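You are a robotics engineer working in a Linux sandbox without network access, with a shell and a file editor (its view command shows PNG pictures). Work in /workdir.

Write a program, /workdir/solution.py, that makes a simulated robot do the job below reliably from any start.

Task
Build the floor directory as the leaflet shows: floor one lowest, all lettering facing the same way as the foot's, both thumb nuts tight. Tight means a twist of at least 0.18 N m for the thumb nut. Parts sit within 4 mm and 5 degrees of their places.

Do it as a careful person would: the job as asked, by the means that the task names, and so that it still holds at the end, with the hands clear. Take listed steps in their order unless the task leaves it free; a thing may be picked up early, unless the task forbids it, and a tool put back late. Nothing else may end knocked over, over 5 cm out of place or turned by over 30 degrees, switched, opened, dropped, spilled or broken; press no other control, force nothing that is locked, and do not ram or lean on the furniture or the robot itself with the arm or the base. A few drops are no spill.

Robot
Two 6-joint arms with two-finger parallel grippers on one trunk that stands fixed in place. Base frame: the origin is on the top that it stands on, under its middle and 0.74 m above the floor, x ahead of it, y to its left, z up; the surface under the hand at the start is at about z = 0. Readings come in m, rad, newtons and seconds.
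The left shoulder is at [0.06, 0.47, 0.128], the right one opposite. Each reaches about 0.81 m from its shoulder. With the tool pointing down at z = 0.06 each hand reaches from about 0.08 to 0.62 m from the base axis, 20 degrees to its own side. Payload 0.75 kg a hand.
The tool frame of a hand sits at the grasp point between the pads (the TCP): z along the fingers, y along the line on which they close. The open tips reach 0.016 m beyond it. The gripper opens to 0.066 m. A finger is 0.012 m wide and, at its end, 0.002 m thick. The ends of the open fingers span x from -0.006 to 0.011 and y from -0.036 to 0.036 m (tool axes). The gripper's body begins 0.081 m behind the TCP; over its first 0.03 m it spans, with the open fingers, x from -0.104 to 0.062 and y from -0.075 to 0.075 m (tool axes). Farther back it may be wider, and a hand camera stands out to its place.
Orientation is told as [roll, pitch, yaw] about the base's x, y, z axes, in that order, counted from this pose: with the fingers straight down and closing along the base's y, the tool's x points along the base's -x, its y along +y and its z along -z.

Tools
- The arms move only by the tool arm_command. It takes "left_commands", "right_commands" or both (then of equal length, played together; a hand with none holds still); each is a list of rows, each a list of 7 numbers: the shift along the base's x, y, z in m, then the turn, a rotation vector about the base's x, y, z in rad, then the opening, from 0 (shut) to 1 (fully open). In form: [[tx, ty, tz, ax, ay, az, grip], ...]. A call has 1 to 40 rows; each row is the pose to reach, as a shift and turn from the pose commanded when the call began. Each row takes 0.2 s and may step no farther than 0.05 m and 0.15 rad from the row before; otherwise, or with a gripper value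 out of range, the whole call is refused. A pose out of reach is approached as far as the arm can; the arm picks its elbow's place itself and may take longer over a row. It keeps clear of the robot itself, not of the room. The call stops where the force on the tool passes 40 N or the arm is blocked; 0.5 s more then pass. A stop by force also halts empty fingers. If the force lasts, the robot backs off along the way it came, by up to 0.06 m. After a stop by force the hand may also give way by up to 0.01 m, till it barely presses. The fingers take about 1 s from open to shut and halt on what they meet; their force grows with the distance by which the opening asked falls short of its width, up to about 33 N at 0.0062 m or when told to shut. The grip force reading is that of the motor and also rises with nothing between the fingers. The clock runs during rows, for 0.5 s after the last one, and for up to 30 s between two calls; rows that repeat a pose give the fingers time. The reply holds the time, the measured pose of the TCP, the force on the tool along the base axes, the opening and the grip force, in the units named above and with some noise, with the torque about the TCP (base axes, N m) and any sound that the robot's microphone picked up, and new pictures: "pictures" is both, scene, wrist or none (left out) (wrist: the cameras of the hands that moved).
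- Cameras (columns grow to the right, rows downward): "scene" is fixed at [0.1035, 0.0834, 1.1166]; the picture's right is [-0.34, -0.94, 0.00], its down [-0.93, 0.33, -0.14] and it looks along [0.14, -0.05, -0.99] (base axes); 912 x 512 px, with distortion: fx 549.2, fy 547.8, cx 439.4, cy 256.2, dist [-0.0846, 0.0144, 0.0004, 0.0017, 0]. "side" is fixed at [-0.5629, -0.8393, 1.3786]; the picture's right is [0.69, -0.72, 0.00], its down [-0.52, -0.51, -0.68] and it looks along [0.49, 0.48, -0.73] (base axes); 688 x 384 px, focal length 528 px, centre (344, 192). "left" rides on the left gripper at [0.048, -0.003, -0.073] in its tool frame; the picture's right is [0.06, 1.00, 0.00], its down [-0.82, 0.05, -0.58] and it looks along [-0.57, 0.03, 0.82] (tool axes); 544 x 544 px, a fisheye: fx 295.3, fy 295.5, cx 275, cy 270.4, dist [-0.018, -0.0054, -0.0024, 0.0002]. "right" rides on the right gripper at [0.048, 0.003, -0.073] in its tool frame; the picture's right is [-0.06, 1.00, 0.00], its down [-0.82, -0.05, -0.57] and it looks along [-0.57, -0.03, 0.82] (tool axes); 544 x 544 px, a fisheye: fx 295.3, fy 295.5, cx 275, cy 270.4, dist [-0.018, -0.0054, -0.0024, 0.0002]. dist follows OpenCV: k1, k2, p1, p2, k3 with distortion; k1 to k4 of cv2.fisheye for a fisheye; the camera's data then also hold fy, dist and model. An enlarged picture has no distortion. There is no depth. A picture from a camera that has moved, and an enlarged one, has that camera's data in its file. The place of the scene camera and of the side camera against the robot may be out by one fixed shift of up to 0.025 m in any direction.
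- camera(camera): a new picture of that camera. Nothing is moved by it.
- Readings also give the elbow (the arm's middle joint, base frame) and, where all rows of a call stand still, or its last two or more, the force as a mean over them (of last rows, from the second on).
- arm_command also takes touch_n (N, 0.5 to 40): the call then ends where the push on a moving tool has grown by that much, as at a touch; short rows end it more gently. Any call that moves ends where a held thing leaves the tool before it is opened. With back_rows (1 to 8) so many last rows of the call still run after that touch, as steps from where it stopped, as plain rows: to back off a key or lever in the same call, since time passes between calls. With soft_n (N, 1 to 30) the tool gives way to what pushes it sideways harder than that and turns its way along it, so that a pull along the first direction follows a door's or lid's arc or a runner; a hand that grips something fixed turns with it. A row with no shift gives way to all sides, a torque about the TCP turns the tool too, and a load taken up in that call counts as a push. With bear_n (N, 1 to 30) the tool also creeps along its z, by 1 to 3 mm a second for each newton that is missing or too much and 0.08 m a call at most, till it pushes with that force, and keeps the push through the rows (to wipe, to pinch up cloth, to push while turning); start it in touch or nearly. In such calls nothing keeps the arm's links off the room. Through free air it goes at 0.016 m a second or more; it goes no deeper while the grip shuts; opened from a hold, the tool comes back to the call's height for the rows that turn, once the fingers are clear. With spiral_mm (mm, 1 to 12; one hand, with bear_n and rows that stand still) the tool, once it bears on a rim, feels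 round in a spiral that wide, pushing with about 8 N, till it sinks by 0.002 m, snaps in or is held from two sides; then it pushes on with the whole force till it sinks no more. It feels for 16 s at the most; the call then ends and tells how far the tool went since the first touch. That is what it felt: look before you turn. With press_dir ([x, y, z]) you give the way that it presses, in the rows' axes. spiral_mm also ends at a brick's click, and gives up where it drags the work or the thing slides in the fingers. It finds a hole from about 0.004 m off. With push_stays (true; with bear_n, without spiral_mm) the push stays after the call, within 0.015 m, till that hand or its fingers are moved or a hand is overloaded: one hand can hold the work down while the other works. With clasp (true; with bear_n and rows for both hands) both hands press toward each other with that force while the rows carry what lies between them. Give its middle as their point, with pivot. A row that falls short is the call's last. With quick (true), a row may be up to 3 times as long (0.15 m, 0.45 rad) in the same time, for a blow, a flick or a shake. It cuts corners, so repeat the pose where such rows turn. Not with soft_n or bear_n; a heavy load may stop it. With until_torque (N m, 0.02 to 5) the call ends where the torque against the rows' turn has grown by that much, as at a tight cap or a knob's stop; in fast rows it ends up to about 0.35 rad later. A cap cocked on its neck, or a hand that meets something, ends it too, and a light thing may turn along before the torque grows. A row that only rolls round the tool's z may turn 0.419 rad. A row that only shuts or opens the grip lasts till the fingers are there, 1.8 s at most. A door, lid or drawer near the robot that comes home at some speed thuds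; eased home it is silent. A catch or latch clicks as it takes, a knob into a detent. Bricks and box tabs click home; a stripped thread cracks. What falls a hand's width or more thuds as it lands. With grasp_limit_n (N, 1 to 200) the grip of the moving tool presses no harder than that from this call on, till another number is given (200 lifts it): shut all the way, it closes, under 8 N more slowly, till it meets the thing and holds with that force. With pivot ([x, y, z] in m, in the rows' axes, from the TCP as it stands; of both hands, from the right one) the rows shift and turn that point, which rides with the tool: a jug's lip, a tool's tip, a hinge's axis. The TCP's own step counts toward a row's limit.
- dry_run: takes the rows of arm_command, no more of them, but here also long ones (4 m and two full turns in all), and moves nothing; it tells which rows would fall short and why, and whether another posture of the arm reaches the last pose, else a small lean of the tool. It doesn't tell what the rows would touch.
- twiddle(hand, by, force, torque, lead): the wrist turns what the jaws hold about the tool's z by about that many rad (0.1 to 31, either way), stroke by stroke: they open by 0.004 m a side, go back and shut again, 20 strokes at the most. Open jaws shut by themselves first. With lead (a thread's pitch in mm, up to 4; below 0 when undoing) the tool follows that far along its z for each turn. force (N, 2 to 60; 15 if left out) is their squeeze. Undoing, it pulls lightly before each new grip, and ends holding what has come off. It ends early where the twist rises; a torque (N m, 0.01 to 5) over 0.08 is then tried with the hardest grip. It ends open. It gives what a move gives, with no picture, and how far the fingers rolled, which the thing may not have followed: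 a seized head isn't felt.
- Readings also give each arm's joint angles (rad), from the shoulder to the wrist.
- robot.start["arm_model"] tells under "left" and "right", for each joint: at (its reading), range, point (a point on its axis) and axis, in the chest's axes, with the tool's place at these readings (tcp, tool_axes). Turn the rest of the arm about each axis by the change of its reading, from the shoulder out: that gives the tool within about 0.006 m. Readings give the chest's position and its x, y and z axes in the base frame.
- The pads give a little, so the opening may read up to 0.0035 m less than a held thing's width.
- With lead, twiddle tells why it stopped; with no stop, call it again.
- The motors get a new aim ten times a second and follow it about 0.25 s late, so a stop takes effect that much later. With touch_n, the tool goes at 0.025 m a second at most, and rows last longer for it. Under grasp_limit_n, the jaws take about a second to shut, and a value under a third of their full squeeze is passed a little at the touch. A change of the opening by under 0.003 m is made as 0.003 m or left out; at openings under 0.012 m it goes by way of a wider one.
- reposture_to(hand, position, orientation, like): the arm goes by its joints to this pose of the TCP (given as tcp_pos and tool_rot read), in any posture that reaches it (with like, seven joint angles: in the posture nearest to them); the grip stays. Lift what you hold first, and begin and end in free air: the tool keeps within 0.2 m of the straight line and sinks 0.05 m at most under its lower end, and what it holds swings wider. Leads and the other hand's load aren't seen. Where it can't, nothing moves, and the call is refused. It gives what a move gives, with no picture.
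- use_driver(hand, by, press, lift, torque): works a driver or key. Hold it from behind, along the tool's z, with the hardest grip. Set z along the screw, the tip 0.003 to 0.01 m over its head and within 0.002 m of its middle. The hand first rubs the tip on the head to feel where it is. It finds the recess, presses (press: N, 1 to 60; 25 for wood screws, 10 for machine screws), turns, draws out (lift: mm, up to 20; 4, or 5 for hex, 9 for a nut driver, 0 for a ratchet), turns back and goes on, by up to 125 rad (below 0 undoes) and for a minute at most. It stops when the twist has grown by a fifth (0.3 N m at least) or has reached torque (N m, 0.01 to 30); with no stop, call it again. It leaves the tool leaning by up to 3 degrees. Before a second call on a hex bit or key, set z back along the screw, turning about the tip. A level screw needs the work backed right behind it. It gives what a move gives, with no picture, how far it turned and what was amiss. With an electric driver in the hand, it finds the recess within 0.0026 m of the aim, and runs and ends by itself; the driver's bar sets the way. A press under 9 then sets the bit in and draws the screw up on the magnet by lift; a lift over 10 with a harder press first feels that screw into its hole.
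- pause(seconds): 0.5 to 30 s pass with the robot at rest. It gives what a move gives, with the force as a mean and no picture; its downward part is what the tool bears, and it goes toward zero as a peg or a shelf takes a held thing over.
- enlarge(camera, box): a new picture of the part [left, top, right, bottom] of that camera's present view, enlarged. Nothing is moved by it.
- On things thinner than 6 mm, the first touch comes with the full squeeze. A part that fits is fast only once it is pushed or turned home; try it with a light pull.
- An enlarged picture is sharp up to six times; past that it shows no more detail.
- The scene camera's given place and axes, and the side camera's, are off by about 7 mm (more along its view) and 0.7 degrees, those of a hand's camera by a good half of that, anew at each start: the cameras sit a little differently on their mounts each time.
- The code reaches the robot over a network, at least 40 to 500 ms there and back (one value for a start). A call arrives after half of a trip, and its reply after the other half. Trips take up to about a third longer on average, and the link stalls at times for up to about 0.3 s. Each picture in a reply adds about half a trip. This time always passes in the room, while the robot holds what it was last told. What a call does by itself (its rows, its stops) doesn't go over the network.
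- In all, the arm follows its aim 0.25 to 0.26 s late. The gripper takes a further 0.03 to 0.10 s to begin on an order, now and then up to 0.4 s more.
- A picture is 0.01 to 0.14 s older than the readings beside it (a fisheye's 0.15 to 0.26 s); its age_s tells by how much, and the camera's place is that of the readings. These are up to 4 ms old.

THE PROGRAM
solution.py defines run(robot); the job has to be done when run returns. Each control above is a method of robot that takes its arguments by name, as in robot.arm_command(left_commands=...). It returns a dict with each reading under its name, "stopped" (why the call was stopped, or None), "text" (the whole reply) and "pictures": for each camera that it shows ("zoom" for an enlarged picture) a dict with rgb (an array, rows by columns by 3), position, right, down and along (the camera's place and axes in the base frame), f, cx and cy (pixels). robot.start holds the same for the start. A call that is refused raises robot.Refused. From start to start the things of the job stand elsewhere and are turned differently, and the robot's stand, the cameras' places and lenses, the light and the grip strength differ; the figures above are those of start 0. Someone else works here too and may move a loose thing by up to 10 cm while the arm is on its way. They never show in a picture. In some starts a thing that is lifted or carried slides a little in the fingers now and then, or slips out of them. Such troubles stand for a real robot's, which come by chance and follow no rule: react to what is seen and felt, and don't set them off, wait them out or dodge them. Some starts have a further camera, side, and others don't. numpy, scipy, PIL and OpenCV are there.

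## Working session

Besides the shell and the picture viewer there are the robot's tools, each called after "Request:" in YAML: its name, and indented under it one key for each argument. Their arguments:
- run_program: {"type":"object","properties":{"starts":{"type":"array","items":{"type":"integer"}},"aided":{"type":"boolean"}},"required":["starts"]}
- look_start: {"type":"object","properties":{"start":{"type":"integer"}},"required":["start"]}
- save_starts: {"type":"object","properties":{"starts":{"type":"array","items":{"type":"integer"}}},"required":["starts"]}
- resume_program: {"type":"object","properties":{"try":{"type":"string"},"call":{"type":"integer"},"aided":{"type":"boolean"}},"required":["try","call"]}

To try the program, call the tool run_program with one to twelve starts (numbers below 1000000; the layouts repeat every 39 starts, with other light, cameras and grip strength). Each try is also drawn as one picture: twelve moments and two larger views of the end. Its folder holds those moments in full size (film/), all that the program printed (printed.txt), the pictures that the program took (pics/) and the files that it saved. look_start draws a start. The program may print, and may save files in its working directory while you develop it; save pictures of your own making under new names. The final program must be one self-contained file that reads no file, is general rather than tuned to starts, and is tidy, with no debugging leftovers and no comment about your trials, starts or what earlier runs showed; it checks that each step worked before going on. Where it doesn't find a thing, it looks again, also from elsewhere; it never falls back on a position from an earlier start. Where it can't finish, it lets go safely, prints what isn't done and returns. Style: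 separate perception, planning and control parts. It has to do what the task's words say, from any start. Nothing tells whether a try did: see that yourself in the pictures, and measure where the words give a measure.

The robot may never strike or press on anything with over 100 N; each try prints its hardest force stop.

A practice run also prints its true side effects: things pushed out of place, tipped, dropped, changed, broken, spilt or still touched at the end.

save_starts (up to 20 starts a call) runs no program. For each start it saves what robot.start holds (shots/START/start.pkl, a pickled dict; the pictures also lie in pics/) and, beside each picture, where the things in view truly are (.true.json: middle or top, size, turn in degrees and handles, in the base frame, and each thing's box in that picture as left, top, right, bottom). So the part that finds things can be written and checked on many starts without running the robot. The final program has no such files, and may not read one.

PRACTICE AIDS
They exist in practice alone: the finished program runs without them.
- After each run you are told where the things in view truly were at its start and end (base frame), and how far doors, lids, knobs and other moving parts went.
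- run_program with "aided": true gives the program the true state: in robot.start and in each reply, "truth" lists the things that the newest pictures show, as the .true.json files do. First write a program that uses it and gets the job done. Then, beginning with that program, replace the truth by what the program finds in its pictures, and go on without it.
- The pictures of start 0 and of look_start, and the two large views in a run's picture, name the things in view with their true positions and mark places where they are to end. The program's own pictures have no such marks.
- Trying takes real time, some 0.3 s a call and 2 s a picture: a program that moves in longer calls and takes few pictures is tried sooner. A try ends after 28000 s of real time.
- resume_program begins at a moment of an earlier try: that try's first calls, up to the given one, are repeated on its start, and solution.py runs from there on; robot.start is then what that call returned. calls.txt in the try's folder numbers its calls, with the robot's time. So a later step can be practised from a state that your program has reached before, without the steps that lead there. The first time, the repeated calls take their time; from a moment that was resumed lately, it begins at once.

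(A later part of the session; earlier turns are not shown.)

```bash
cd /workdir; cat src/f_belief.py
```

```text
# ======================================================================================================
# Perception: what is believed about arms, cameras and things
# ======================================================================================================

class Belief:
    """One covariance over the errors of all poses; every fitted picture corrects all that it bears on."""

    def __init__(self):
        self.cov, self.members = np.zeros((0, 0)), []

    def enrol(self, member):
        self.members.append(member)
        self.cov = np.pad(self.cov, (0, 6))
        return slice(len(self.cov) - 6, len(self.cov))

    def fade(self, slot, keep, doubt):
        """Keep a share of what is known about six errors and fill up with fresh doubt."""
        self.cov[slot] *= keep
        self.cov[:, slot] *= keep
        self.cov[slot, slot] += (1 - keep ** 2) * np.diag(doubt ** 2)

    def relation(self, body, other):
        """How the errors move a body against another one, as a small move in the body's frame."""
        return adjoint(inverse(body.pose)) @ (body.slope() - other.slope())

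    def worst(self, body, other, points):
        """The largest doubt about points of a body against another one, as a vector in the base frame."""
        slopes = [adjoint(shift(*-np.asarray(point)))[:3] @ self.relation(body, other) for point in points]
        values, vectors = max((np.linalg.eigh(slope @ self.cov @ slope.T) for slope in slopes), key=lambda e: e[0][-1])
        return body.pose[:3, :3] @ vectors[:, -1] * np.sqrt(values[-1])

    def learn(self, fit, slope, noise):
        back = np.linalg.inv(fit.root)
        slope, noise, sharpness = back @ slope, back @ noise @ back.T, np.linalg.inv(fit.cov)
        news = sharpness - np.eye(6)
        gain = self.cov @ slope.T @ np.linalg.inv(np.eye(6) + news @ (slope @ self.cov @ slope.T + noise))
        change = gain @ sharpness @ fit.x
        self.cov = self.cov - gain @ news @ slope @ self.cov
        self.cov = (self.cov + self.cov.T) / 2
        for number, member in enumerate(self.members):
            member.absorb(change[6 * number:6 * number + 6])


class Limb:
    """An arm's joints: the motors' readings and their constant offsets."""

    def __init__(self, belief, hand):
        self.belief, self.hand, self.parent = belief, hand, None
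        self.slot, self.read, self.offset, self.gap = belief.enrol(self), None, np.zeros(6), OPENING
        belief.fade(self.slot, 0, np.array([0.8, 0.9, 0.9, 2.3, 1.8, 1.8]) * DEG)

    @property
    def joints(self):
        return self.read + self.offset

    @property
    def pose(self):
        return tool_at(self.hand, self.joints)

    def slope(self):
        _, points, axes = arm_chain(self.hand, self.joints)
        slope = np.zeros((6, len(self.belief.cov)))
        slope[:, self.slot] = np.hstack([np.cross(points, axes), axes]).T
        return slope

    def absorb(self, change):
        self.offset = self.offset + change


class Body:
    """A thing, a camera or a tool. It sits on a parent, or on the table if that is None."""

    def __init__(self, belief, name, shape, parent, local, doubt):
        self.belief, self.name, self.shape, self.slot = belief, name, shape, belief.enrol(self)
        self.attach(parent, local, doubt)

    def attach(self, parent, local, doubt, pivot=np.eye(4)):
        """The doubt is about small moves of the frame pivot, which is given in the body's frame."""
        self.parent, self.local, self.pivot = parent, local, pivot
        self.belief.fade(self.slot, 0, doubt)

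    def loosen(self, doubt):
        self.belief.cov[self.slot, self.slot] += np.diag(doubt ** 2)

    def reframe(self, turned):
        """The body lies as before, but its own frame is found to be turned against the one assumed."""
        self.local, self.pivot = self.local @ turned, inverse(turned) @ self.pivot

    @property
    def pose(self):
        return self.parent.pose @ self.local if self.parent else self.local

    def rides_on(self, other):
        return self is other or isinstance(self.parent, Body) and self.parent.rides_on(other)

    def base(self):
        """The thing, on the table or in a hand, that this one rides on."""
        return self.parent.base() if self.parent and self.parent.shape else self

    def slope(self):
        slope = self.parent.slope() if self.parent else np.zeros((6, len(self.belief.cov)))
        slope[:, self.slot] += adjoint(self.pose @ self.pivot)
        return slope

    def absorb(self, change):
        self.local = self.local @ self.pivot @ small_move(change) @ inverse(self.pivot)


class World:
    """The believed state of the workplace."""

    SWAY = spread(0.7, 0.15)

    def __init__(self, start):
        self.belief, self.things = Belief(), []
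        self.limbs = {hand: Limb(self.belief, hand) for hand in HANDS}
        self.tools, self.cameras = {}, {}
        for hand, limb in self.limbs.items():
            self.tools[hand] = Body(self.belief, hand + " tool", None, limb, np.eye(4), self.SWAY)
        for name, picture in start["pictures"].items():
            if name in HANDS:
                place = self.tools[name], camera_mount(name), spread((2.5, 2.5, 5), 0.3)
            else:
                place = None, View(picture).given, spread((13, 13, 16), 0.5)
            self.cameras[name] = Body(self.belief, name, None, *place)
        self.note(start)

    def note(self, reply):
        for hand, limb in self.limbs.items():
            if hand + "_tcp_pos" in reply:
                motors = np.delete(reply[hand + "_joint angles"], 2) * JOINT_SIGN[hand]
                self.note_tool(hand, read_pose(reply, hand), motors)
                limb.gap = reply[hand + "_finger_gap"]

    def note_tool(self, hand, pose, near):
        """A new reading of a tool's pose. What is known of its sway fades as the arm moves."""
        limb, tool = self.limbs[hand], self.tools[hand]
        read = joints_for(hand, pose, near)
        read = near if read is None or np.abs(read - near).max() > 0.2 else read
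        keep = 0.0 if limb.read is None else 0.98 * np.exp(-norm(read - limb.read))
        limb.read, tool.local = read, between(np.eye(4), tool.local, keep)
        self.belief.fade(tool.slot, keep, self.SWAY)

    @contextlib.contextmanager
    def supposing(self, hand, joints):
        """The world as it would be with an arm at other joint angles."""
        limb = self.limbs[hand]
        read, limb.read = limb.read, joints - limb.offset
        yield
        limb.read = read

    def add(self, name, shape, parent, local, doubt):
        self.things.append(Body(self.belief, name, shape, parent, local, doubt))
        return self.things[-1]

    def thing(self, name):
        return next((thing for thing in self.things if thing.name == name), None)

    def load(self, hand):
        return next((thing for thing in self.things if thing.parent is self.tools[hand]), None)

    def standing(self):
        return [thing for thing in self.things if not thing.parent]

    def riders(self, body):
        return [body] + [thing for thing in self.things if thing is not body and thing.rides_on(body)]

    def loaded_shape(self, body):
        """A body's shape together with all that sits on it."""
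        shape, back = Shape(), inverse(body.pose)
        for thing in self.riders(body):
            shape.add(thing.shape, back @ thing.pose)
        return shape

    def arm_balls(self, hand, joints=None, gap=None):
        limb = self.limbs[hand]
        tool, points, _ = arm_chain(hand, limb.joints if joints is None else joints)
        return np.vstack([moved_balls(tool, hand_balls(limb.gap if gap is None else gap)), link_balls(points)])

    def screen(self, camera, skip):
        """A test of which points, in a camera's frame, lie behind the arms or behind things not in skip."""
        pose = self.cameras[camera].pose
        shapes = [(thing.shape, thing.pose, -0.0002) for thing in self.things if thing not in skip]
        shapes += [(finger_shape(round(self.limbs[h].gap, 3)), self.tools[h].pose, 0.0008) for h in HANDS]
        balls = np.vstack([self.arm_balls(h)[FINGERS + len(HAND_BALLS) * (h == camera):] for h in HANDS])
        shapes = [(shape, inverse(where) @ pose, grow) for shape, where, grow in shapes]

        def hidden(points):
            behind = balls_hide(balls, pose[:3, 3], apply(pose, points))
            for shape, back, grow in shapes:
                behind |= shape.hides(back[:3, 3], apply(back, points), grow)
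            return behind

        return hidden


def read_pose(reply, hand):
    roll, pitch, yaw = reply[hand + "_tool_rot"]
    return frame(rot_z(yaw) @ rot_y(pitch) @ rot_x(roll) @ DOWN, reply[hand + "_tcp_pos"])


class Eyes:
    """Takes pictures and corrects the world's belief by them."""

    NUDGED, SLIPPED = spread((7, 7, 0), (0, 0, 2)), spread((6, 0.3, 6), (3, 8, 1))

    def __init__(self, robot, world):
        self.robot, self.world, self.belief = robot, world, world.belief
        self.whole = {name: View(picture) for name, picture in robot.start["pictures"].items()}

    def picture(self, camera, points=None):
        """A new picture; enlarged round the given points, where that pays."""
        box = None if points is None else self._box(camera, points)
        if box is None:
            view = View(self.robot.camera(camera=camera)["pictures"][camera])
        else:
            view = View(self.robot.enlarge(camera=camera, box=box)["pictures"]["zoom"])
        view.camera = camera
        if camera in HANDS:
            self.world.note_tool(camera, view.given @ inverse(camera_mount(camera)), self.world.limbs[camera].read)
        return view

    def _box(self, camera, points):
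        whole = self.whole[camera]
        pixels = whole.project(apply(inverse(self.world.cameras[camera].pose), points))
        pixels = np.clip(pixels, 0, whole.size)
        share = max(((np.ptp(pixels, axis=0) + 30) / whole.size).max(), 0.2)
        if share > 0.6:
            return None
        half = share * whole.size / 2
        middle = np.clip((pixels.min(0) + pixels.max(0)) / 2, half, whole.size - half)
        return [int(side) for side in np.r_[middle - half, middle + half]]

    def shown(self, camera, points, skip=()):
        """Which points of the base frame a camera should see."""
        seen = apply(inverse(self.world.cameras[camera].pose), points)
        return self.whole[camera].shows(seen, 10) & ~self.world.screen(camera, skip)(seen)

    def noise(self, seen):
        """Covariance of what a fit gets wrong however well it matches, for a pose in the camera's frame."""
        ray = np.r_[inverse(seen)[:3, 3], 0, 0, 0]
        return np.diag(spread(0.15, 0.08) ** 2) + 0.002 ** 2 * np.outer(ray, ray)

    def fit(self, view, body, loaded=False, doubt=None, guess=np.eye(4)):
        """Fit a body, alone or with what sits on it, without learning from it."""
        camera = self.world.cameras[view.camera]
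        seen = inverse(camera.pose) @ body.pose @ guess
        slope = self.belief.relation(body, camera)
        doubt = 1.5 * slope @ self.belief.cov @ slope.T + 4 * self.noise(seen) if doubt is None else np.diag(doubt ** 2)
        skip, shape = (self.world.riders(body), self.world.loaded_shape(body)) if loaded else ([body], body.shape)
        return Fit(view, shape, seen, doubt, self.world.screen(view.camera, skip))

    def sight(self, view, body, loaded=False, doubt=None, least=0.6):
        """Fit a body and learn from it. True if it was found, False if not, None if too little is in view."""
        fit = self.fit(view, body, loaded, doubt)
        if fit.count < 14:
            return None
        if fit.match < 0.75 and doubt is None and self.catch_up(view, body.base()):
            fit = self.fit(view, body, loaded)
        if fit.match < least:
            return False
        self.learn(view, body, fit)
        return True

    def catch_up(self, view, body):
        """Follow a body that has slid, on the table or in the fingers, farther than was reckoned with."""
        narrow, cov = self.fit(view, body, loaded=True), self.belief.cov.copy()
        body.loosen(self.SLIPPED if body.parent else self.NUDGED)
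        wide = self.fit(view, body, loaded=True)
        if wide.count > 25 and wide.match > max(0.72, narrow.match + 0.1):
            self.learn(view, body, wide)
            return True
        self.belief.cov = cov
        return False

    def likeliest(self, view, body, guesses):
        """Which of these moves of a body, in its own frame, agrees best with a picture."""
        fits = [self.fit(view, body, guess=guess) for guess in guesses]
        return guesses[int(np.argmax([fit.score - 0.5 * fit.count for fit in fits]))]

    def learn(self, view, body, fit):
        noise = self.noise(fit.pose) + np.diag((0.03 * fit.root @ fit.x) ** 2)
        self.belief.learn(fit, self.belief.relation(body, self.world.cameras[view.camera]), noise)

    def sight_fingers(self, view):
        """Finds where a hand's camera sits against its own fingers."""
        tool, camera = self.world.tools[view.camera], self.world.cameras[view.camera]
        slope, seen = self.belief.relation(tool, camera), inverse(camera.local)
        doubt = 1.5 * slope @ self.belief.cov @ slope.T + self.noise(seen)
        fit = Fit(view, finger_shape(round(self.world.limbs[view.camera].gap, 4)), seen, doubt, spacing=4)
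        if fit.match > 0.7:
            self.learn(view, tool, fit)
        return fit.match > 0.7
```

```bash
cd /workdir; cat src/g_survey.py src/h_room.py
```

```text
# ======================================================================================================
# Perception: finding and telling apart the things of the job
# ======================================================================================================

ON_TABLE = spread((40, 40, 0.4), (0.1, 0.1, 10))
SOUGHT = {"foot": (FOOT, dark), "rack": (FULL_RACK, wooden), "holder": (FULL_HOLDER, wooden), "rail": (RAIL, None),
          "first nut": (NUT, dark), "second nut": (NUT, dark)}
BOARD_COLOURS = {"red": (0.06, -0.86, -1.03), "orange": (0.31, -0.28, -0.95), "yellow": (0.27, 0.0, -1.0),
                 "green": (-0.63, -0.25, -0.8), "blue": (-0.66, -0.48, -0.13), "purple": (-0.33, -0.74, -0.27),
                 "grey": (-0.2, -0.27, -0.32), "plate": (0.38, 0.27, 0.17)}
QUARTERS = [flat_pose(0, 0, quarter * np.pi / 2) for quarter in range(4)]


def lying(rotation, middle, height):
    """The pose of a part that rests turned so, with the point that far along its z at this height."""
    return frame(rotation, height * EZ) @ shift(z=-middle)


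RESTS = {SLAT: [lying(rot_x(-np.pi / 2), SLAT_HEIGHT / 2, THICKNESS / 2)],
         PLATE: [lying(rot_x(-np.pi / 2), PLATE_HEIGHT / 2, THICKNESS / 2)],
         POST: [lying(rot_y(end) @ rot_z(roll), POST_LENGTH / 2, POST_HALF) for end in (np.pi / 2, -np.pi / 2) for roll in (0, np.pi)],
         RAIL: [np.eye(4), lying(rot_x(np.pi), RAIL_HEIGHT, 0)] + [lying(rot_x(side * np.pi / 2), 0.005, 0.013) for side in (-1, 1)],
         NUT: [np.eye(4), lying(rot_x(np.pi), NUT_HEIGHT, 0)]}


def colour_gap(colours, name):
    """How far colours are from a board's; brightness counts half."""
    off = colours - BOARD_COLOURS[name]
    return np.linalg.norm(off - 0.5 * off.mean(-1, keepdims=True), axis=-1)


def tint_of(name):
    if name in BOARD_COLOURS:
        return lambda colours: colour_gap(colours, name) < 0.35
    return SOUGHT[name][1] if name in SOUGHT else None


class Survey:
    """Finds the things on the table, and finds them again when they are not where they were."""

    def __init__(self, world, eyes):
        self.world, self.eyes, self.card = world, eyes, CardSearch()
        self.anchored, self.astray, self.votes = set(), set(), {}

    def missing(self):
        return [name for name in SOUGHT if not self.world.thing(name)]

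    def study(self, view):
        """Check the known things in a picture and search it for the missing ones.
        A camera's pictures count once it has seen the foot, which can't be taken for anything else."""
        for name in SOUGHT:
            if self.world.thing(name):
                found = self.confirm(view, self.world.thing(name))
            else:
                found = self.discover(view, name)
            if name == "foot":
                if not found and view.camera not in self.anchored:
                    return
                self.anchored.add(view.camera)
                self.place_leaflet(view)

    def confirm(self, view, thing):
        found = self.eyes.sight(view, thing, loaded=True)
        self.votes[thing.name] += {True: 1, None: 0, False: -1}[found]
        twin = any(t is not thing and t.shape is thing.shape and norm(t.pose[:2, 3] - thing.pose[:2, 3]) < 0.02
                   for t in self.world.things)
        if twin or self.votes[thing.name] <= 0:
            self.world.things = [other for other in self.world.things if not other.rides_on(thing)]
        return found

    def discover(self, view, name):
        shape, tint = SOUGHT[name]
        poses = self.seek(view, shape, tint)
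        if not poses:
            return False
        pose = poses[0] if np.sin(yaw_of(poses[0])) < 0 else poses[0] @ flat_pose(0, 0, np.pi)
        if name == "rack":
            options = [pose @ shift(y=0.03 * step) for step in (-1, 0, 1)]
            (mismatch, order), pose = min(((self.board_order(view, option), option) for option in options), key=lambda o: o[0])
            if mismatch > 0.35:
                return False
        thing = self.world.add(name, RACK if name == "rack" else shape, None, pose, ON_TABLE)
        if name == "rack":
            for board, y in zip(order, RACK_SLOTS):
                self.world.add(board, PLATE if board == "plate" else SLAT, thing, shift(0, y, RACK_FLOOR),
                               spread((1.5, 0.7, 0.2), (2, 0.1, 0.4)))
        self.votes[name] = 1
        return self.eyes.sight(view, thing, loaded=True, doubt=self.nearby(view))

    def place_leaflet(self, view):
        if view.camera in HANDS:
            self.card.add(view, self.world.cameras[view.camera].pose)
        if self.card.best() is not None:
            leaflet = self.world.thing("leaflet") or self.world.add("leaflet", LEAFLET, None, np.eye(4), np.zeros(6))
            leaflet.local = self.card.best()

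    def nearby(self, view):
        """How far a shape may truly lie from the spot at which it matched a view from above."""
        return spread(4, 1.5) if view.camera in self.anchored else spread((7, 7, 15), 3)

    def seek(self, view, shape, tint, rests=(np.eye(4),), skip=(), around=None, reach=0.14):
        """The poses in which a shape is seen resting on the table, the best first."""
        camera, hidden = self.world.cameras[view.camera].pose, self.world.screen(view.camera, skip)
        top = TopView(view, camera, hidden)
        allowed = top.shown & (np.abs(top.grid - (0.35, 0)) < (0.35, 0.62)).all(-1)
        for centre, radius in [((0, 0), 0.06)] + [(SHOULDER[hand][:2], 0.1) for hand in HANDS]:
            allowed &= np.linalg.norm(top.grid - centre, axis=-1) > radius
        for thing in self.world.standing():
            if thing not in skip:
                allowed &= footprint_gap(thing, top.grid) > 0.008
        if around is not None:
            allowed &= np.linalg.norm(top.grid - around[:2], axis=-1) < reach
        doubt, found = np.diag(self.nearby(view) ** 2), []
        for pose in (pose for rest in rests for pose in top.candidates(shape, rest, tint, allowed, 4)):
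            fit = Fit(view, shape, inverse(camera) @ pose, doubt, hidden, starts=12, spacing=3)
            whole = len(Fit.outline(view, shape, fit.pose, None, 3)[0])
            if fit.count > max(13, 0.6 * whole) and fit.match > 0.7 and view.shows(fit.pose[:3, 3], 25):
                found.append((fit.score * fit.match, pose))
        return [pose for _, pose in sorted(found, key=lambda item: -item[0])]

    def find_grooves(self, view):
        """Tell the two posts apart from their holder, each turned as its groove is seen."""
        holder = self.world.thing("holder")
        holder.shape = HOLDER
        posts = [self.world.add(name, POST, holder, shift(x, 0, HOLDER_FLOOR), spread((0.7, 0.7, 0.3), (0.3, 0.3, 2)))
                 for name, x in (("first post", -HOLDER_X), ("second post", HOLDER_X))]
        for post in posts:
            self.orient(view, post)

    def orient(self, view, thing):
        """Settle by a close picture which way round a thing lies. True if that is not as it was believed."""
        turned = np.eye(4)
        if thing.shape is POST:
            turned = self.eyes.likeliest(view, thing, QUARTERS)
        elif thing.shape in LETTERING:
            turned = lettered_way(self.world, view, thing)
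        thing.reframe(turned)
        self.eyes.sight(view, thing)
        return not np.allclose(turned, np.eye(4))

    def lose(self, thing):
        """A dropped part is kept under the table's top, out of everything's way, until it is found."""
        thing.attach(None, shift(*thing.pose[:2, 3], -0.5), np.zeros(6))
        self.astray.add(thing)

    def follow_moves(self, view):
        """Check the things on the table and follow those that were moved; gives those that are still missed."""
        things = [thing for thing in self.world.standing() if thing.shape is not LEAFLET and thing not in self.astray]
        gone = [thing for thing in things if self.eyes.sight(view, thing, loaded=True) is False]
        return [thing for thing in gone if not self.relocate(view, thing, 0.14)]

    def spot(self, view, thing, places, reach):
        """Search a picture for a thing: where it was, on its moved support, at places on the foot, and on the table."""
        base = thing.base()
        if thing not in self.astray:
            if not (self.eyes.sight(view, base, loaded=True, least=0.7) or self.relocate(view, base, reach)):
                return False
            if thing is base or self.eyes.sight(view, thing, least=0.7):
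                return True
        was = thing.parent, thing.local, ON_TABLE * 0.1
        for place in places:
            thing.attach(self.world.thing("foot"), place, spread((1, 1, 2), 0.5))
            if view.camera in HANDS and self.eyes.sight(view, thing, least=0.8):
                self.astray.discard(thing)
                return True
            thing.attach(*was)
        return self.relocate(view, thing, reach)

    def relocate(self, view, thing, reach):
        """Search a picture for a thing that was dropped, or that was moved with all that sits on it."""
        was, riders = thing.pose, self.world.riders(thing)
        rests = RESTS.get(thing.shape, QUARTERS[::2])
        poses = self.seek(view, self.world.loaded_shape(thing), tint_of(thing.name), rests, riders, was[:3, 3], reach)
        if thing.shape not in RESTS:
            poses = [pose for pose in poses if pose[:3, 0] @ was[:3, 0] > 0]
        if not poses:
            return False
        thing.attach(None, poses[0], ON_TABLE, pivot=frame(poses[0][:3, :3].T))
        self.astray.discard(thing)
        if thing.shape is RACK:
            thing.local = thing.local @ self.slots_off(view, thing)
        return bool(self.eyes.sight(view, thing, loaded=True, doubt=self.nearby(view)))

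    def slots_off(self, view, rack):
        """The shift of the rack, by whole slots, at which its boards' colours match best."""
        table, boards = self.table_colour(view), self.world.riders(rack)[1:]
        moves = [shift(y=0.03 * step) for step in (0, -1, 1, -2, 2, -3, 3)]
        if len(boards) < 3:
            return moves[0]
        mismatch = [[self.colour_off(view, table, board.name, rack.pose @ move @ board.local) for board in boards] for move in moves]
        return moves[int(np.argmin(np.minimum(mismatch, 0.5).mean(1) + 0.05 * (np.arange(len(moves)) > 0)))]

    def table_colour(self, view):
        return table_colour(view, self.world.cameras[view.camera].pose, self.world.screen(view.camera, ()))

    def colour_off(self, view, table, name, pose):
        """How far the colour along the top of a board at this pose is from that of the named board."""
        back, height = inverse(self.world.cameras[view.camera].pose), PLATE_HEIGHT if name == "plate" else SLAT_HEIGHT
        hidden, least = self.world.screen(view.camera, self.world.things), 9.0
        for across in (-0.003, 0, 0.003):
            seen = apply(back @ pose, along_x(np.linspace(-0.07, 0.07, 15), across, height))
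            seen = seen[view.shows(seen) & ~hidden(seen)]
            if len(seen) > 4:
                least = min(least, float(colour_gap(np.median(view.colours(seen), 0) - table, name)))
        return least

    def board_order(self, view, rack):
        """Which board stands in which slot of a rack at this pose, and the worst mismatch of a colour."""
        table, names = self.table_colour(view), list(BOARD_COLOURS)
        costs = np.array([[self.colour_off(view, table, name, rack @ shift(0, y, RACK_FLOOR)) for name in names] for y in RACK_SLOTS])
        slots, numbers = linear_sum_assignment(costs ** 2)
        return costs[slots, numbers].max(), [names[number] for number in numbers]


def footprint_gap(thing, spots):
    """How far spots on the table lie outside the rectangle that a thing covers."""
    corners = np.vstack([apply(thing.pose @ pose, half * BOX_CORNERS) for pose, half in thing.shape.blocks])[:, :2]
    axes = rot_z(yaw_of(thing.pose))[:2, :2]
    low, high, spots = (corners @ axes).min(0), (corners @ axes).max(0), np.asarray(spots)[..., :2] @ axes
    return np.linalg.norm(np.maximum(np.maximum(low - spots, spots - high), 0), axis=-1)


# The lettered face of a thing: its y, its height, and patches (x from, x to, z from, z to, in mm); the last is bare.
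LETTERING = {SLAT: (-THICKNESS / 2, SLAT_HEIGHT, [(-87, -76, 9, 20), (-60, -25, 9, 18), (-71, -66, 10, 20)]),
             PLATE: (-THICKNESS / 2, PLATE_HEIGHT, [(-55, -20, 29, 34), (-55, -20, 11, 16)]),
             FOOT: (-0.02, None, [(-60, 60, 18, 26), (90, 120, 18, 26)])}


def lettered_way(world, view, thing):
    """The turn of a thing's frame that agrees with the lettering in a picture, or with a bare face."""
    _, height, patches = LETTERING[thing.shape]
    turns = QUARTERS[::2]
    turns += [turned @ frame(rot_y(np.pi), height * EZ) for turned in turns if height]
    inks = np.array([[ink(world, view, thing, turned, patch) for patch in patches] for turned in turns])
    for turned, values in zip(turns, inks):
        if values[:-1].min() > np.maximum(0.08, 2.2 * values[-1]):
            return turned
    return turns[int(inks[::2].max() < 0.06)]


def ink(world, view, thing, turned, patch):
    """The contrast of fine strokes in a patch of the lettered face, were the thing turned so; nan if it is not seen."""
    x, z = np.meshgrid(np.arange(patch[0] - 3, patch[1] + 3, 0.5) * MM, np.arange(*patch[2:]) * MM)
    pose = inverse(world.cameras[view.camera].pose) @ thing.pose @ turned
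    seen = apply(pose, np.dstack([x, np.full(x.shape, LETTERING[thing.shape][0]), z]))
    points = seen.reshape(-1, 3)[::7]
    clear = view.shows(points) & ~world.screen(view.camera, [thing])(points)
    coarse = np.linalg.norm(points, axis=1).mean() > 0.0011 * view.focal[0]
    if coarse or clear.mean() < 0.9 or pose[:3, 1] @ unit(points.mean(0)) < 0.45:
        return np.nan
    colours = view.colours(seen)
    strokes = cv2.blur(colours, (3, 1)) - cv2.blur(colours, (13, 1))
    return np.linalg.norm(strokes[:, 6:-6], axis=-1).mean()


# ======================================================================================================
# Planning: room for the arms
# ======================================================================================================

class Trouble(Exception):
    """A step did not work out."""


class NoWay(Trouble):
    """An arm can't get to where it should."""


class Lost(Trouble):
    """A thing is not where it was believed to be."""

    def __init__(self, thing):
        super().__init__(f"the {thing.name} is not where it should be")
        self.thing = thing


POSTURE_LOW = np.array([-2.6, -1.6, 0.42, -2.9, 0.22, -2.95])
POSTURE_HIGH = np.array([2.6, 1.1, 2.95, 2.9, 2.1, 2.95])
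FIXTURES = [(shift(0, 0, 0.6), np.array([0.045, 0.045, 0.6])), (shift(0.8, 0, 0.5), np.array([0.05, 1, 0.5])),
            (shift(-0.3, 0, 0.5), np.array([0.05, 1, 0.5])), (shift(0, 0.9, 0.5), np.array([1, 0.05, 0.5])),
            (shift(0, -0.9, 0.5), np.array([1, 0.05, 0.5]))]
PLINTHS = [(shift(0.03, 0.47 * side, 0.04), np.array([0.1, 0.075, 0.04])) for side in (-1, 1)]


def other_hand(hand):
    return HANDS[hand == "left"]


def posture(hand, tool):
    """Joint angles for a pose of the tool, away from the limits and singularities; else None."""
    q = joints_for(hand, tool)
    return q if q is not None and (q > POSTURE_LOW).all() and (q < POSTURE_HIGH).all() else None


def strain(q):
    """How near a posture is to full stretch, a straight wrist or a joint's limit."""
    limits = np.minimum(q - POSTURE_LOW, POSTURE_HIGH - q).min()
    return (0.45 / (q[2] - 0.197)) ** 4 + (0.35 / q[4]) ** 2 + 0.05 / (limits + 0.05) + 0.1 * q[3] ** 2


def bulk_balls(shape):
    """Balls that enclose a long thing, in its own frame."""
    balls = []
    for pose, half in shape.blocks:
        axis = int(half.argmax())
        radius = norm(np.delete(half, axis))
        for along in np.linspace(-1, 1, 1 + int(1.6 * half[axis] / radius)) * max(half[axis] - radius / 2, 0):
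            balls.append(np.r_[apply(pose, along * np.eye(3)[axis]), radius])
    return np.array(balls)


def ball_gap(these, those):
    return (np.linalg.norm(these[:, None, :3] - those[:, :3], axis=-1) - these[:, 3:] - those[:, 3]).min()


class Room:
    """What one arm has to keep clear of. The fingers may come near the things in touching, and the table,
    unless touching is None; the things in without are left out; so is the other arm if alone."""

    def __init__(self, world, hand, gap=None, touching=None, without=(), alone=False):
        self.hand, other, load = hand, other_hand(hand), world.load(hand)
        self.balls = hand_balls(world.limbs[hand].gap if gap is None else gap)
        self.touching = touching is not None
        if load and load not in without and not self.touching:
            self.balls = np.vstack([self.balls, moved_balls(load.local, bulk_balls(load.shape))])
        things = [t for t in world.things if t is not load and t not in without and not (alone and t is world.load(other))]
        blocks = [(t.pose @ pose, half, t in (touching or ())) for t in things for pose, half in t.shape.blocks]
        blocks += [(pose, half, False) for pose, half in FIXTURES + PLINTHS]
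        backs = np.array([inverse(pose) for pose, _, _ in blocks])
        self.turns, self.shifts = backs[:, :3, :3].reshape(-1, 3).T, backs[:, :3, 3].ravel()
        self.halves = np.array([half for _, half, _ in blocks]).ravel()
        self.excused = np.zeros((len(self.balls) + 9, len(blocks)))
        self.excused[:FINGERS] = [near for _, _, near in blocks]
        self.excused[-3:, -len(PLINTHS):] = 1
        self.others = None if alone else world.arm_balls(other)

    def apart(self, balls):
        outside = np.maximum(np.abs(balls[:, :3] @ self.turns + self.shifts) - self.halves, 0)
        return np.sqrt((outside ** 2).reshape(len(balls), -1, 3).sum(-1)) - balls[:, 3:]

    def spare(self, shape, pose):
        """The room round a thing that is held at this pose."""
        balls = moved_balls(pose, bulk_balls(shape))
        return min(self.apart(balls).min(), (balls[:, 2] - balls[:, 3]).min())

    def clearance(self, q):
        tool, points, _ = arm_chain(self.hand, q)
        links, hand = link_balls(points), moved_balls(tool, self.balls)
        balls = np.vstack([hand, links[:9]])
        apart = self.apart(balls) + self.excused
        low = balls[FINGERS * self.touching:]
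        least = min(apart.min(), (low[:, 2] - low[:, 3]).min(), ball_gap(hand, links[7:]))
        return least if self.others is None else min(least, ball_gap(balls, self.others))

    def cost(self, tools, least):
        """The hardship of holding the tool at all these poses; infinite if one is out of reach or too tight."""
        postures = list(itertools.takewhile(lambda q: q is not None, (posture(self.hand, tool) for tool in tools)))
        if len(postures) < len(tools) or np.abs(np.diff(postures, axis=0)).max(initial=0) > 1.5:
            return np.inf
        tightest = np.inf
        for q in postures:
            tightest = min(tightest, self.clearance(q))
            if tightest < least:
                return np.inf
        return max(strain(q) for q in postures) + (0.012 / (tightest + 0.002)) ** 2


class Route:
    """A way through joint space that keeps a margin, which shrinks near ends that lie in tight places."""

    MARGIN, LEVERS = 0.03, np.array([0.55, 0.55, 0.45, 0.3, 0.3, 0.15])

    def __init__(self, room, start, goal):
        self.room, self.start, self.goal = room, start, goal
        self.ends = [(q, room.clearance(q) - 0.004) for q in (start, goal)]

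    def length(self, a, b):
        return np.linalg.norm((b - a) * self.LEVERS, axis=-1)

    def slack(self, q):
        return self.room.clearance(q) - min(self.MARGIN, *(near + 0.12 * self.length(q, end) for end, near in self.ends))

    def advance(self, a, b):
        """How far, as a share, the straight way from a to b is free."""
        length, done, safe = self.length(a, b) + 1e-9, 0.0, 0.0
        while True:
            slack = self.slack(a + (b - a) * min(done, 1))
            if slack < 0:
                return safe
            if done >= 1:
                return 1.0
            safe, done = done, done + max(0.7 * slack, 0.008) / length

    def find(self):
        if self.advance(self.start, self.goal) == 1:
            return [self.start, self.goal]
        random = np.random.default_rng(0)
        trees = [([self.start], [None]), ([self.goal], [None])]
        for attempt in range(1200):
            width = np.array([0.4, 0.4, 0.4, 0.25, 0.25, 0.3]) * (0.6 + attempt / 400)
            target = self.start + (self.goal - self.start) * random.uniform() + width * random.normal(size=6)
            target = np.clip(target - (0, 0.2, 0, 0, 0, 0), POSTURE_LOW, POSTURE_HIGH)
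            for nodes, parents in trees[::(-1) ** attempt]:
                nearest = int(self.length(np.array(nodes), target).argmin())
                share = self.advance(nodes[nearest], target)
                if share == 0:
                    break
                target = nodes[nearest] + share * (target - nodes[nearest])
                nodes.append(target)
                parents.append(nearest)
            if self.length(trees[0][0][-1], trees[1][0][-1]) < 1e-9:
                return self.shortened(self.branch(*trees[0])[::-1] + self.branch(*trees[1])[1:], random)
        return None

    @staticmethod
    def branch(nodes, parents):
        numbers = [len(nodes) - 1]
        while parents[numbers[-1]] is not None:
            numbers.append(parents[numbers[-1]])
        return [nodes[number] for number in numbers]

    def shortened(self, path, random):
        for _ in range(40):
            if len(path) < 3:
                break
            i, j = sorted(random.choice(len(path) - 1, 2, replace=False))
            a, b = (path[k] + (path[k + 1] - path[k]) * random.uniform() for k in (i, j))
            if self.advance(a, b) == 1:
                path = path[:i + 1] + [a, b] + path[j + 1:]
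        return path


def viewing_pose(hand, point, bearing, elevation, distance):
    """The tool's pose from which its camera sees a point above the fingertips."""
    rotation = rot_z(bearing) @ rot_y(elevation + 18 * DEG - np.pi / 2) @ DOWN
    ray = np.array([np.cos(elevation) * np.cos(bearing), np.cos(elevation) * np.sin(bearing), -np.sin(elevation)])
    return frame(rotation, point - distance * ray - rotation @ camera_mount(hand)[:3, 3])


def parking_pose(hand):
    return frame(DOWN, (0.34, 0.56 if hand == "left" else -0.56, 0.32))
```

```bash
cd /workdir; cat src/i_grasp.py src/j_mate.py
```

```text
# ======================================================================================================
# Planning: grasps and changes of grasp
# ======================================================================================================

PAD = np.array([0.0035, 0.0, 0.012])
Grasp = collections.namedtuple("Grasp", "pose width cost")


def pinches(points, closing, approach, tilts, width, pad=PAD, cost=0.0):
    """Grasps at points of a thing that close along one of its axes, and come along another or tilted from it."""
    grasps = []
    for point, side, tilt in itertools.product(points, (1, -1), tilts):
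        y, z = side * closing, turn(tilt * DEG * side * closing) @ approach
        rotation = np.c_[np.cross(y, z), y, z]
        grasps.append(Grasp(frame(rotation, point - rotation @ pad), width, cost + (tilt / 45) ** 2))
    return grasps


def board_grasps(half, height):
    places, tilts = np.array([-1, -0.6, -0.2, -0.1, 0, 0.1, 0.2, 0.6, 1]) * (half - 0.018), (-42, -30, -20, -12, 0, 12, 20, 30, 42)
    grasps = pinches(along_x(places, 0, height - 0.012), EY, -EZ, tilts, THICKNESS)
    for side in (-1, 1):
        grasps += pinches(along_x(places[::4], -side * 0.0023, height / 2), EZ, side * EY, (-20, 0, 20), height, cost=2)
    return grasps + pinches(along_x(places[::4], 0, 0.012), EY, EZ, (-30, 0, 30), THICKNESS, cost=2)


def post_grasps():
    grasps, tilts = [], (-80, -60, -45, -30, -15, 0, 15, 30, 45, 60, 80)
    for closing, across, cost in ((EY, EX, 0), (EX, EY, 0.5)):
        grasps += pinches([(POST_LENGTH - 0.015) * EZ], closing, -EZ, tilts, 2 * POST_HALF, cost=cost)
        for side in (-1, 1):
            grasps += pinches([0.06 * EZ, 0.11 * EZ], closing, side * across, (-25, 0, 25), 2 * POST_HALF, cost=2)
    return grasps


def rail_grasps():
    places = np.array([-0.09, -0.06, -0.03, 0, 0.03, 0.06, 0.09])
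    grasps = pinches(along_x(places, 0, 0.007), EY, -EZ, (-35, -20, 0, 20, 35), 0.026)
    grasps += pinches(along_x(places[::3], 0, 0.003), EY, EZ, (-25, 0, 25), 0.026, cost=2)
    for side in (-1, 1):
        grasps += pinches(along_x(places[1::2], 0, 0.01), EZ, side * EY, (-25, 0, 25), RAIL_HEIGHT, cost=2)
    return grasps


def nut_grasps():
    grasps, pad = [], np.array([0, 0, 0.012])
    for bearing in np.arange(0, np.pi, np.pi / 6):
        closing = rot_z(bearing) @ EY
        grasps += pinches([0.011 * EZ], closing, -EZ, (-15, -10, -5, 0, 5, 10, 15), 2 * NUT_RADIUS, pad)
        grasps += pinches([0.011 * EZ], closing, -EZ, (-45, -30, 30, 45), 2 * NUT_RADIUS)
        grasps += pinches([0.011 * EZ], closing, EZ, (0,), 2 * NUT_RADIUS, pad, cost=2)
    return grasps


GRASPS = {SLAT: board_grasps(SLAT_HALF, SLAT_HEIGHT), PLATE: board_grasps(PLATE_HALF, PLATE_HEIGHT),
          POST: post_grasps(), RAIL: rail_grasps(), NUT: nut_grasps()}


def open_gap(width):
    """The opening with which the fingers go round a thing of this width."""
    return min(width + (0.012 if width < 0.01 else 0.018), OPENING)


def backed(tool, distance):
    return tool @ shift(z=-distance)


def crowding(grasps, others):
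    """For each pair of grasps on one thing, the hardship of two hands holding it so; infinite where they clash."""
    these, those = (np.array([moved_balls(g.pose, hand_balls(open_gap(g.width))) for g in group]) for group in (grasps, others))
    gaps = np.array([(np.linalg.norm(those[:, :, None, :3] - balls[:, :3], axis=-1) - those[..., 3:] - balls[:, 3]).min((1, 2))
                     for balls in these])
    return np.where(gaps > 0.003, 2 + (0.06 / np.maximum(gaps, 0.003)) ** 1.5, np.inf)


@functools.lru_cache(maxsize=None)
def crowding_table(shape):
    return crowding(GRASPS[shape], GRASPS[shape])


def droop(shape, grasp):
    """The hardship of carrying a thing by a point far from its middle."""
    middle = shape.blocks[0][0][:3, 3]
    return (norm((apply(grasp.pose, PAD) - middle)[:2]) / 0.1) ** 2


HOVER, LIFT = 0.06, 0.045


def picking_room(world, thing, hand, width):
    near = world.riders(thing.parent if thing.parent in world.things else thing)
    return Room(world, hand, open_gap(width), touching=near, alone=True)


def picking_cost(room, pose, grasp):
    tool = pose @ grasp.pose
    if tool[2, 2] > -0.15 or apply(tool, TIP)[2] < 0.0005:
        return np.inf
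    return room.cost([tool, backed(tool, HOVER), raised(tool, LIFT)], 0.003)


def free_places(world, shape, rest):
    """For each spot on the table, the poses in which a shape could rest there clear of the other things."""
    balls = moved_balls(rest, bulk_balls(shape))
    for spot in itertools.product(np.arange(0.12, 0.53, 0.04), np.arange(-0.44, 0.45, 0.04)):
        poses = [flat_pose(*spot, yaw) for yaw in np.arange(0, 2 * np.pi, np.pi / 4)]
        points = np.array([apply(pose, balls[:, :3]) for pose in poses])
        gaps = np.min([footprint_gap(thing, points) - balls[:, 3] for thing in world.standing()], axis=(0, 2))
        yield [pose @ rest for pose, gap, inside in zip(poses, gaps, points[..., 0].min(1) > 0.08) if gap > 0.028 and inside]


def resting_place(world, hand, held):
    """The pose in which a hand can most easily set its load down on the table; None if there is none."""
    thing = world.load(hand)
    room = picking_room(world, thing, hand, held.width)
    rests = [rest for rest in RESTS[thing.shape] + [np.eye(4)] if (rest @ held.pose)[2, 2] < -0.15]
    poses = [pose for rest in rests for poses in free_places(world, thing.shape, rest) for pose in poses]
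    costs = [picking_cost(room, pose, held) for pose in poses]
    return poses[int(np.argmin(costs))] if min(costs, default=np.inf) < np.inf else None


class Transfer:
    """Plans how a thing gets into a hand that holds it fit for its mating: by picking it up, by handing it over,
    and by setting it down for a fresh grasp. The worth of a grasp is the hardship that is left from it on."""

    RELAY = 12.0

    def __init__(self, world, thing, mating):
        self.world, self.thing, self.mating, self.grasps = world, thing, mating, GRASPS[thing.shape]
        own = np.array([grasp.cost + droop(thing.shape, grasp) for grasp in self.grasps])
        self.final = {hand: own + [cost for cost, _ in mating.options(hand, self.grasps)] for hand in HANDS}
        self.worth = dict(self.final)
        if thing.shape is NUT:
            upright = np.array([grasp.pose[2, 2] < -0.6 for grasp in self.grasps])
            relayed = np.where(upright, own + self.RELAY + min(costs.min() for costs in self.final.values()), np.inf)
            self.worth = {hand: np.minimum(self.worth[hand], relayed) for hand in HANDS}
        for _ in range(2):
            self.worth = {hand: np.minimum(self.worth[hand], own + (crowding_table(thing.shape) + self.worth[other_hand(hand)]).min(1))
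                          for hand in HANDS}

    def pick(self, shunned=()):
        """The hand and the grasp with which to pick the thing up from where it rests."""
        best, best_cost, rooms = None, np.inf, functools.lru_cache(None)(functools.partial(picking_room, self.world, self.thing))
        for worth, hand, number in sorted((w, hand, n) for hand in HANDS for n, w in enumerate(self.worth[hand])):
            if worth >= best_cost:
                break
            grasp = self.grasps[number]
            cost = worth + picking_cost(rooms(hand, grasp.width), self.thing.pose, grasp)
            cost += 3 * sum(hand == h and grasp is g for h, g in shunned)
            if cost < best_cost:
                best, best_cost = (hand, grasp), cost
        if best is None:
            raise Trouble(f"no way to pick up the {self.thing.name}")
        return best

    def change_cost(self, hand, held):
        """The hardship that is left if the thing first goes to another grasp."""
        costs = [(crowding([held], self.grasps)[0] + self.worth[other_hand(hand)]).min()]
        if self.thing.shape is NUT:
            costs.append(self.RELAY + min(final.min() for final in self.final.values()))
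        return min(costs)

    def handover(self, giver, held):
        """The other hand's grasp and the pose in the air at which it takes the thing over; None if there is none."""
        taker, costs = other_hand(giver), crowding([held], self.grasps)[0] + self.worth[other_hand(giver)]
        rooms = {hand: Room(self.world, hand, OPENING, without=[self.thing], alone=True) for hand in HANDS}
        best, best_cost = None, np.inf
        for number in np.argsort(costs)[:12]:
            grasps = {giver: held, taker: self.grasps[number]}
            for pose, hardship in self.meeting_poses(grasps["left"].pose, grasps["right"].pose):
                if costs[number] + hardship < best_cost:
                    tools = {hand: pose @ grasps[hand].pose for hand in HANDS}
                    cost = costs[number] + hardship
                    for hand in HANDS:
                        if cost < best_cost:
                            cost += rooms[hand].cost([tools[hand], backed(tools[hand], HOVER)], 0.02)
                    if cost < best_cost and self.arms_apart(tools) and rooms[giver].spare(self.thing.shape, pose) > 0.03:
                        best, best_cost = (self.grasps[number], pose), cost
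        return best

    def arms_apart(self, tools):
        left, right = (self.world.arm_balls(hand, posture(hand, tools[hand]), 0.0) for hand in HANDS)
        hand = FINGERS + len(HAND_BALLS)
        return min(ball_gap(left[hand:], right), ball_gap(left, right[hand:])) > 0.03

    @staticmethod
    def meeting_poses(left, right):
        """Poses of the thing that bring two grasps between the arms, each with a hardship."""
        wrists = [apply(tool, (0, 0, -HAND_LENGTH)) for tool in (left, right)]
        middle = (left[:3, 3] + right[:3, 3]) / 2
        across, under = unit(wrists[0] - wrists[1]), middle - (wrists[0] + wrists[1]) / 2
        under = under - across * (under @ across)
        under = unit(under) if norm(under) > 0.01 else unit(np.cross(across, left[:3, 1]))
        level = np.array([np.cross(under, across), across, -under])
        for x, y, z, pitch in itertools.product((0.2, 0.28, 0.36), (-0.08, 0, 0.08), (0.14, 0.22, 0.31), (0, -25, -50)):
            rotation = rot_y(pitch * DEG) @ level
            yield frame(rotation, np.array([x, y, z]) - rotation @ middle), 2 * z + (pitch / 50) ** 2

    def relay(self, hand, held):
        """A free spot on the table at which to set the thing down, so that a better grasp can be had."""
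        rooms = {name: picking_room(self.world, self.thing, name, held.width) for name in HANDS}
        goals = sorted((cost, h, n) for h in HANDS for n, cost in enumerate(self.final[h]) if cost < np.inf)[:12]
        best, best_cost = None, np.inf
        for poses in filter(None, free_places(self.world, self.thing.shape, np.eye(4))):
            give, pose = min(((picking_cost(rooms[hand], pose, held), pose) for pose in poses), key=lambda item: item[0])
            for cost, taker, number in goals:
                for turned in poses[::2] if give + cost < best_cost else ():
                    total = give + cost + picking_cost(rooms[taker], turned, self.grasps[number])
                    if total < best_cost:
                        best, best_cost = pose, total
        return best


# ======================================================================================================
# Planning: viewpoints
# ======================================================================================================

def viewpoint(world, eyes, hand, points, distance, wish, keep_off=()):
    """Joint angles from which a hand's camera shows the points; wish(ray) is the hardship of looking along a ray.
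    The other arm needs room for the postures in keep_off. None if there is no such place."""
    room, centre, options = Room(world, hand, OPENING), points.mean(0), []
    room.others = np.vstack([room.others] + [world.arm_balls(other_hand(hand), q) for q in keep_off])
    for bearing, elevation, stretch in itertools.product(np.arange(-180, 180, 15), (5, 20, 35, 50, 65, 80), (0.8, 1, 1.3, 1.7)):
        tool = viewing_pose(hand, centre, bearing * DEG, elevation * DEG, stretch * distance)
        q = posture(hand, tool)
        if q is not None:
            ray = unit(centre - apply(tool, camera_mount(hand)[:3, 3]))
            way = np.abs(q - world.limbs[hand].joints).max()
            options.append((0.3 * strain(q) + 4 * np.log(stretch) ** 2 + wish(ray) + 0.3 * way, q))
    best, best_cost = None, np.inf
    for cost, q in sorted(options, key=lambda option: option[0]):
        if cost >= best_cost:
            break
        if room.clearance(q) > 0.03:
            with world.supposing(hand, q):
                share = eyes.shown(hand, points).mean()
            if share > 0 and cost + 8 * (1 - share) < best_cost:
                best, best_cost = q, cost + 8 * (1 - share)
    return best


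def looking(direction, weight=3.0, either_way=False):
    """A wish for the line of sight."""
    def wish(ray):
        along = ray @ unit(direction)
        return weight * (1 - (abs(along) if either_way else along))

    return wish


def dipping(degrees, weight=6.0):
    return lambda ray: weight * (np.arcsin(-ray[2]) - degrees * DEG) ** 2


# ======================================================================================================
# Planning: the matings
# ======================================================================================================

class Mating:
    """How a part goes to its place. A variant is one way to do it; path(variant) gives the part's poses from
    the hover to the seat in the foot's frame, and unfit(grasp) the hardship of doing it with a grasp."""

    RETREAT, LEAST = 0.05, 0.002

    def __init__(self, world, thing):
        self.world, self.thing, self.foot = world, thing, world.thing("foot")

    def built(self):
        return self.world.riders(self.foot)

    def posts(self):
        return sorted((thing for thing in self.built() if thing.shape is POST), key=lambda post: post.local[0, 3])

    def anchor(self, variant):
        """The foot's frame, shifted and turned to fit the tops of the posts, which have some play."""
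        tops = [apply(post.local, POST_LENGTH * EZ) for post in self.posts()]
        (x, y, z), (dx, dy, _) = (tops[0] + tops[1]) / 2, tops[1] - tops[0]
        return self.foot.pose @ flat_pose(x, y, np.arctan2(dy, dx), z - POST_TOP)

    def entered(self, variant):
        """The part's pose on the foot once it is in and let go."""
        return inverse(self.foot.pose) @ self.anchor(variant) @ self.seat(variant)

    def tools(self, variant, grasp):
        anchor = self.anchor(variant)
        tools = [anchor @ pose @ grasp.pose for pose in self.path(variant)]
        return tools + [self.retreat(tools[-1])]

    def retreat(self, tool):
        return backed(tool, self.RETREAT)

    def options(self, hand, grasps):
        """For each grasp, the least hardship of the mating, and the variant that has it."""
        rooms = functools.lru_cache(None)(
            lambda width: Room(self.world, hand, open_gap(width), self.built(), [self.thing], alone=True))
        options = []
        for grasp in grasps:
            unfit = self.unfit(grasp)
            costs = [unfit + rooms(grasp.width).cost(self.tools(variant, grasp), self.LEAST) if unfit < np.inf else unfit
                     for variant in self.variants]
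            options.append((min(costs), self.variants[int(np.argmin(costs))]))
        return options


def pivoted(pose, point, vector):
    """A pose turned by a rotation vector about a point, both given in its own frame."""
    return pose @ small_move(np.r_[0, 0, 0, vector], point)


class PostMating(Mating):
    """A post leans so that one corner dips into the socket, is pushed into the socket's corner, and rises upright."""

    LEAN, INSET = 13 * DEG, 0.005

    def __init__(self, world, thing, sides):
        super().__init__(world, thing)
        self.variants = [(side, np.array([u, v, 0])) for side in sides for u in (-1, 1) for v in (-1, 1)]

    def anchor(self, variant):
        return self.foot.pose

    def seat(self, variant):
        return flat_pose(variant[0] * SOCKET_X, 0, np.pi * (variant[0] > 0), SOCKET_FLOOR)

    def stage(self, variant, lean, inset, depth):
        corner = variant[1]
        upright = self.seat(variant) @ shift(*corner * (SOCKET_HALF - POST_HALF - inset) + (FOOT_TOP - SOCKET_FLOOR - depth) * EZ)
        return pivoted(upright, POST_HALF * corner, lean * np.cross(EZ, corner))

    def path(self, variant):
        return [self.stage(variant, self.LEAN, self.INSET, -0.02), self.stage(variant, 0, 0, 0.008), self.seat(variant)]

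    def unfit(self, grasp):
        return 0.0 if apply(grasp.pose, PAD)[2] > 0.17 else np.inf


class SlatMating(Mating):
    """A slat is rolled so that its lower edge finds the grooves, rolled back, and lowered onto the stack."""

    ROLL, INSET, LEAST = 33 * DEG, 0.0033, 0.003

    def __init__(self, world, thing, floor):
        super().__init__(world, thing)
        self.floor, self.variants = floor, [-1, 1]

    def seat(self, variant=None):
        return shift(z=FOOT_TOP + self.floor * SLAT_HEIGHT)

    def stage(self, side, roll, inset, depth):
        upright = shift(0, side * (GROOVE_HALF - THICKNESS / 2 - inset), POST_TOP - depth)
        return pivoted(upright, side * THICKNESS / 2 * EY, -side * roll * EX)

    def path(self, variant):
        heights = np.arange(self.seat()[2, 3], POST_TOP, 0.026)[::-1]
        return [self.stage(variant, self.ROLL, self.INSET, depth) for depth in (-0.04, 0)] + [shift(z=z) for z in heights]

    def retreat(self, tool):
        return raised(tool, POST_TOP + 0.045 - tool[2, 3])

    def unfit(self, grasp):
        pad = apply(grasp.pose, PAD)
        return (pad[0] / 0.03) ** 2 if grasp.width == THICKNESS and grasp.pose[2, 2] < 0 and abs(pad[0]) < 0.06 else np.inf


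class RailMating(Mating):
    variants = [0, np.pi]

    def seat(self, variant):
        return flat_pose(0, 0, variant, POST_TOP)

    def path(self, variant):
        return [raised(self.seat(variant), 0.045), self.seat(variant)]

    def unfit(self, grasp):
        pad = apply(grasp.pose, PAD)
        return (pad[0] / 0.04) ** 2 if grasp.pose[2, 2] < -0.7 and abs(pad[0]) < 0.07 else np.inf


class NutMating(Mating):
    def __init__(self, world, thing, sides):
        super().__init__(world, thing)
        self.variants = [(side, yaw) for side in sides for yaw in np.arange(0, 2 * np.pi, np.pi / 6)]

    def post(self, variant):
        return self.posts()[variant[0] > 0]

    def anchor(self, variant):
        top = apply(self.post(variant).local, (POST_LENGTH + 0.02) * EZ)
        return self.foot.pose @ shift(*top - (variant[0] * SOCKET_X, 0, POST_TOP + 0.02))

    def seat(self, variant):
        return flat_pose(variant[0] * SOCKET_X, 0, variant[1], POST_TOP + RAIL_THICKNESS)

    def entered(self, variant):
        return raised(super().entered(variant), THREAD_LENGTH)

    def path(self, variant):
        seat = self.seat(variant)
        return [raised(seat, 0.028), seat @ flat_pose(0, 0, 0.5, 0.012), seat @ flat_pose(0, 0, -0.5, 0.012), seat]

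    def retreat(self, tool):
        return backed(tool, 0.03)

    def unfit(self, grasp):
        lean = np.arccos(-grasp.pose[2, 2].clip(-1, 1))
        return (lean / (4 * DEG)) ** 2 if lean < 18 * DEG else np.inf


class PlateMating(Mating):
    """The plate leans so that one corner dips into the rail's slot, like a post."""

    ROLL, PITCH = 20 * DEG, 3 * DEG
    variants = [np.array([u, v, 0]) for u in (-1, 1) for v in (-1, 1)]

    def anchor(self, variant):
        rail = self.world.thing("rail").local
        return self.foot.pose @ flat_pose(*rail[:2, 3], np.arctan(rail[1, 0] / rail[0, 0]), rail[2, 3] - POST_TOP)

    def seat(self, variant=None):
        return shift(z=POST_TOP + RAIL_THICKNESS)

    def stage(self, corner, share, inset, depth):
        upright = shift(*corner * (0.001 - np.asarray(inset)) + (POST_TOP + RAIL_HEIGHT - depth) * EZ)
        lean = share * np.array([-corner[1] * self.ROLL, corner[0] * self.PITCH, 0])
        return pivoted(upright, corner * (PLATE_HALF, THICKNESS / 2, 0), lean)

    def path(self, variant):
        return [self.stage(variant, 1, 0.004, -0.02), self.seat()]

    def unfit(self, grasp):
        pad = apply(grasp.pose, PAD)
        return (pad[0] / 0.04) ** 2 if grasp.width == THICKNESS and grasp.pose[2, 2] < 0 else np.inf
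```

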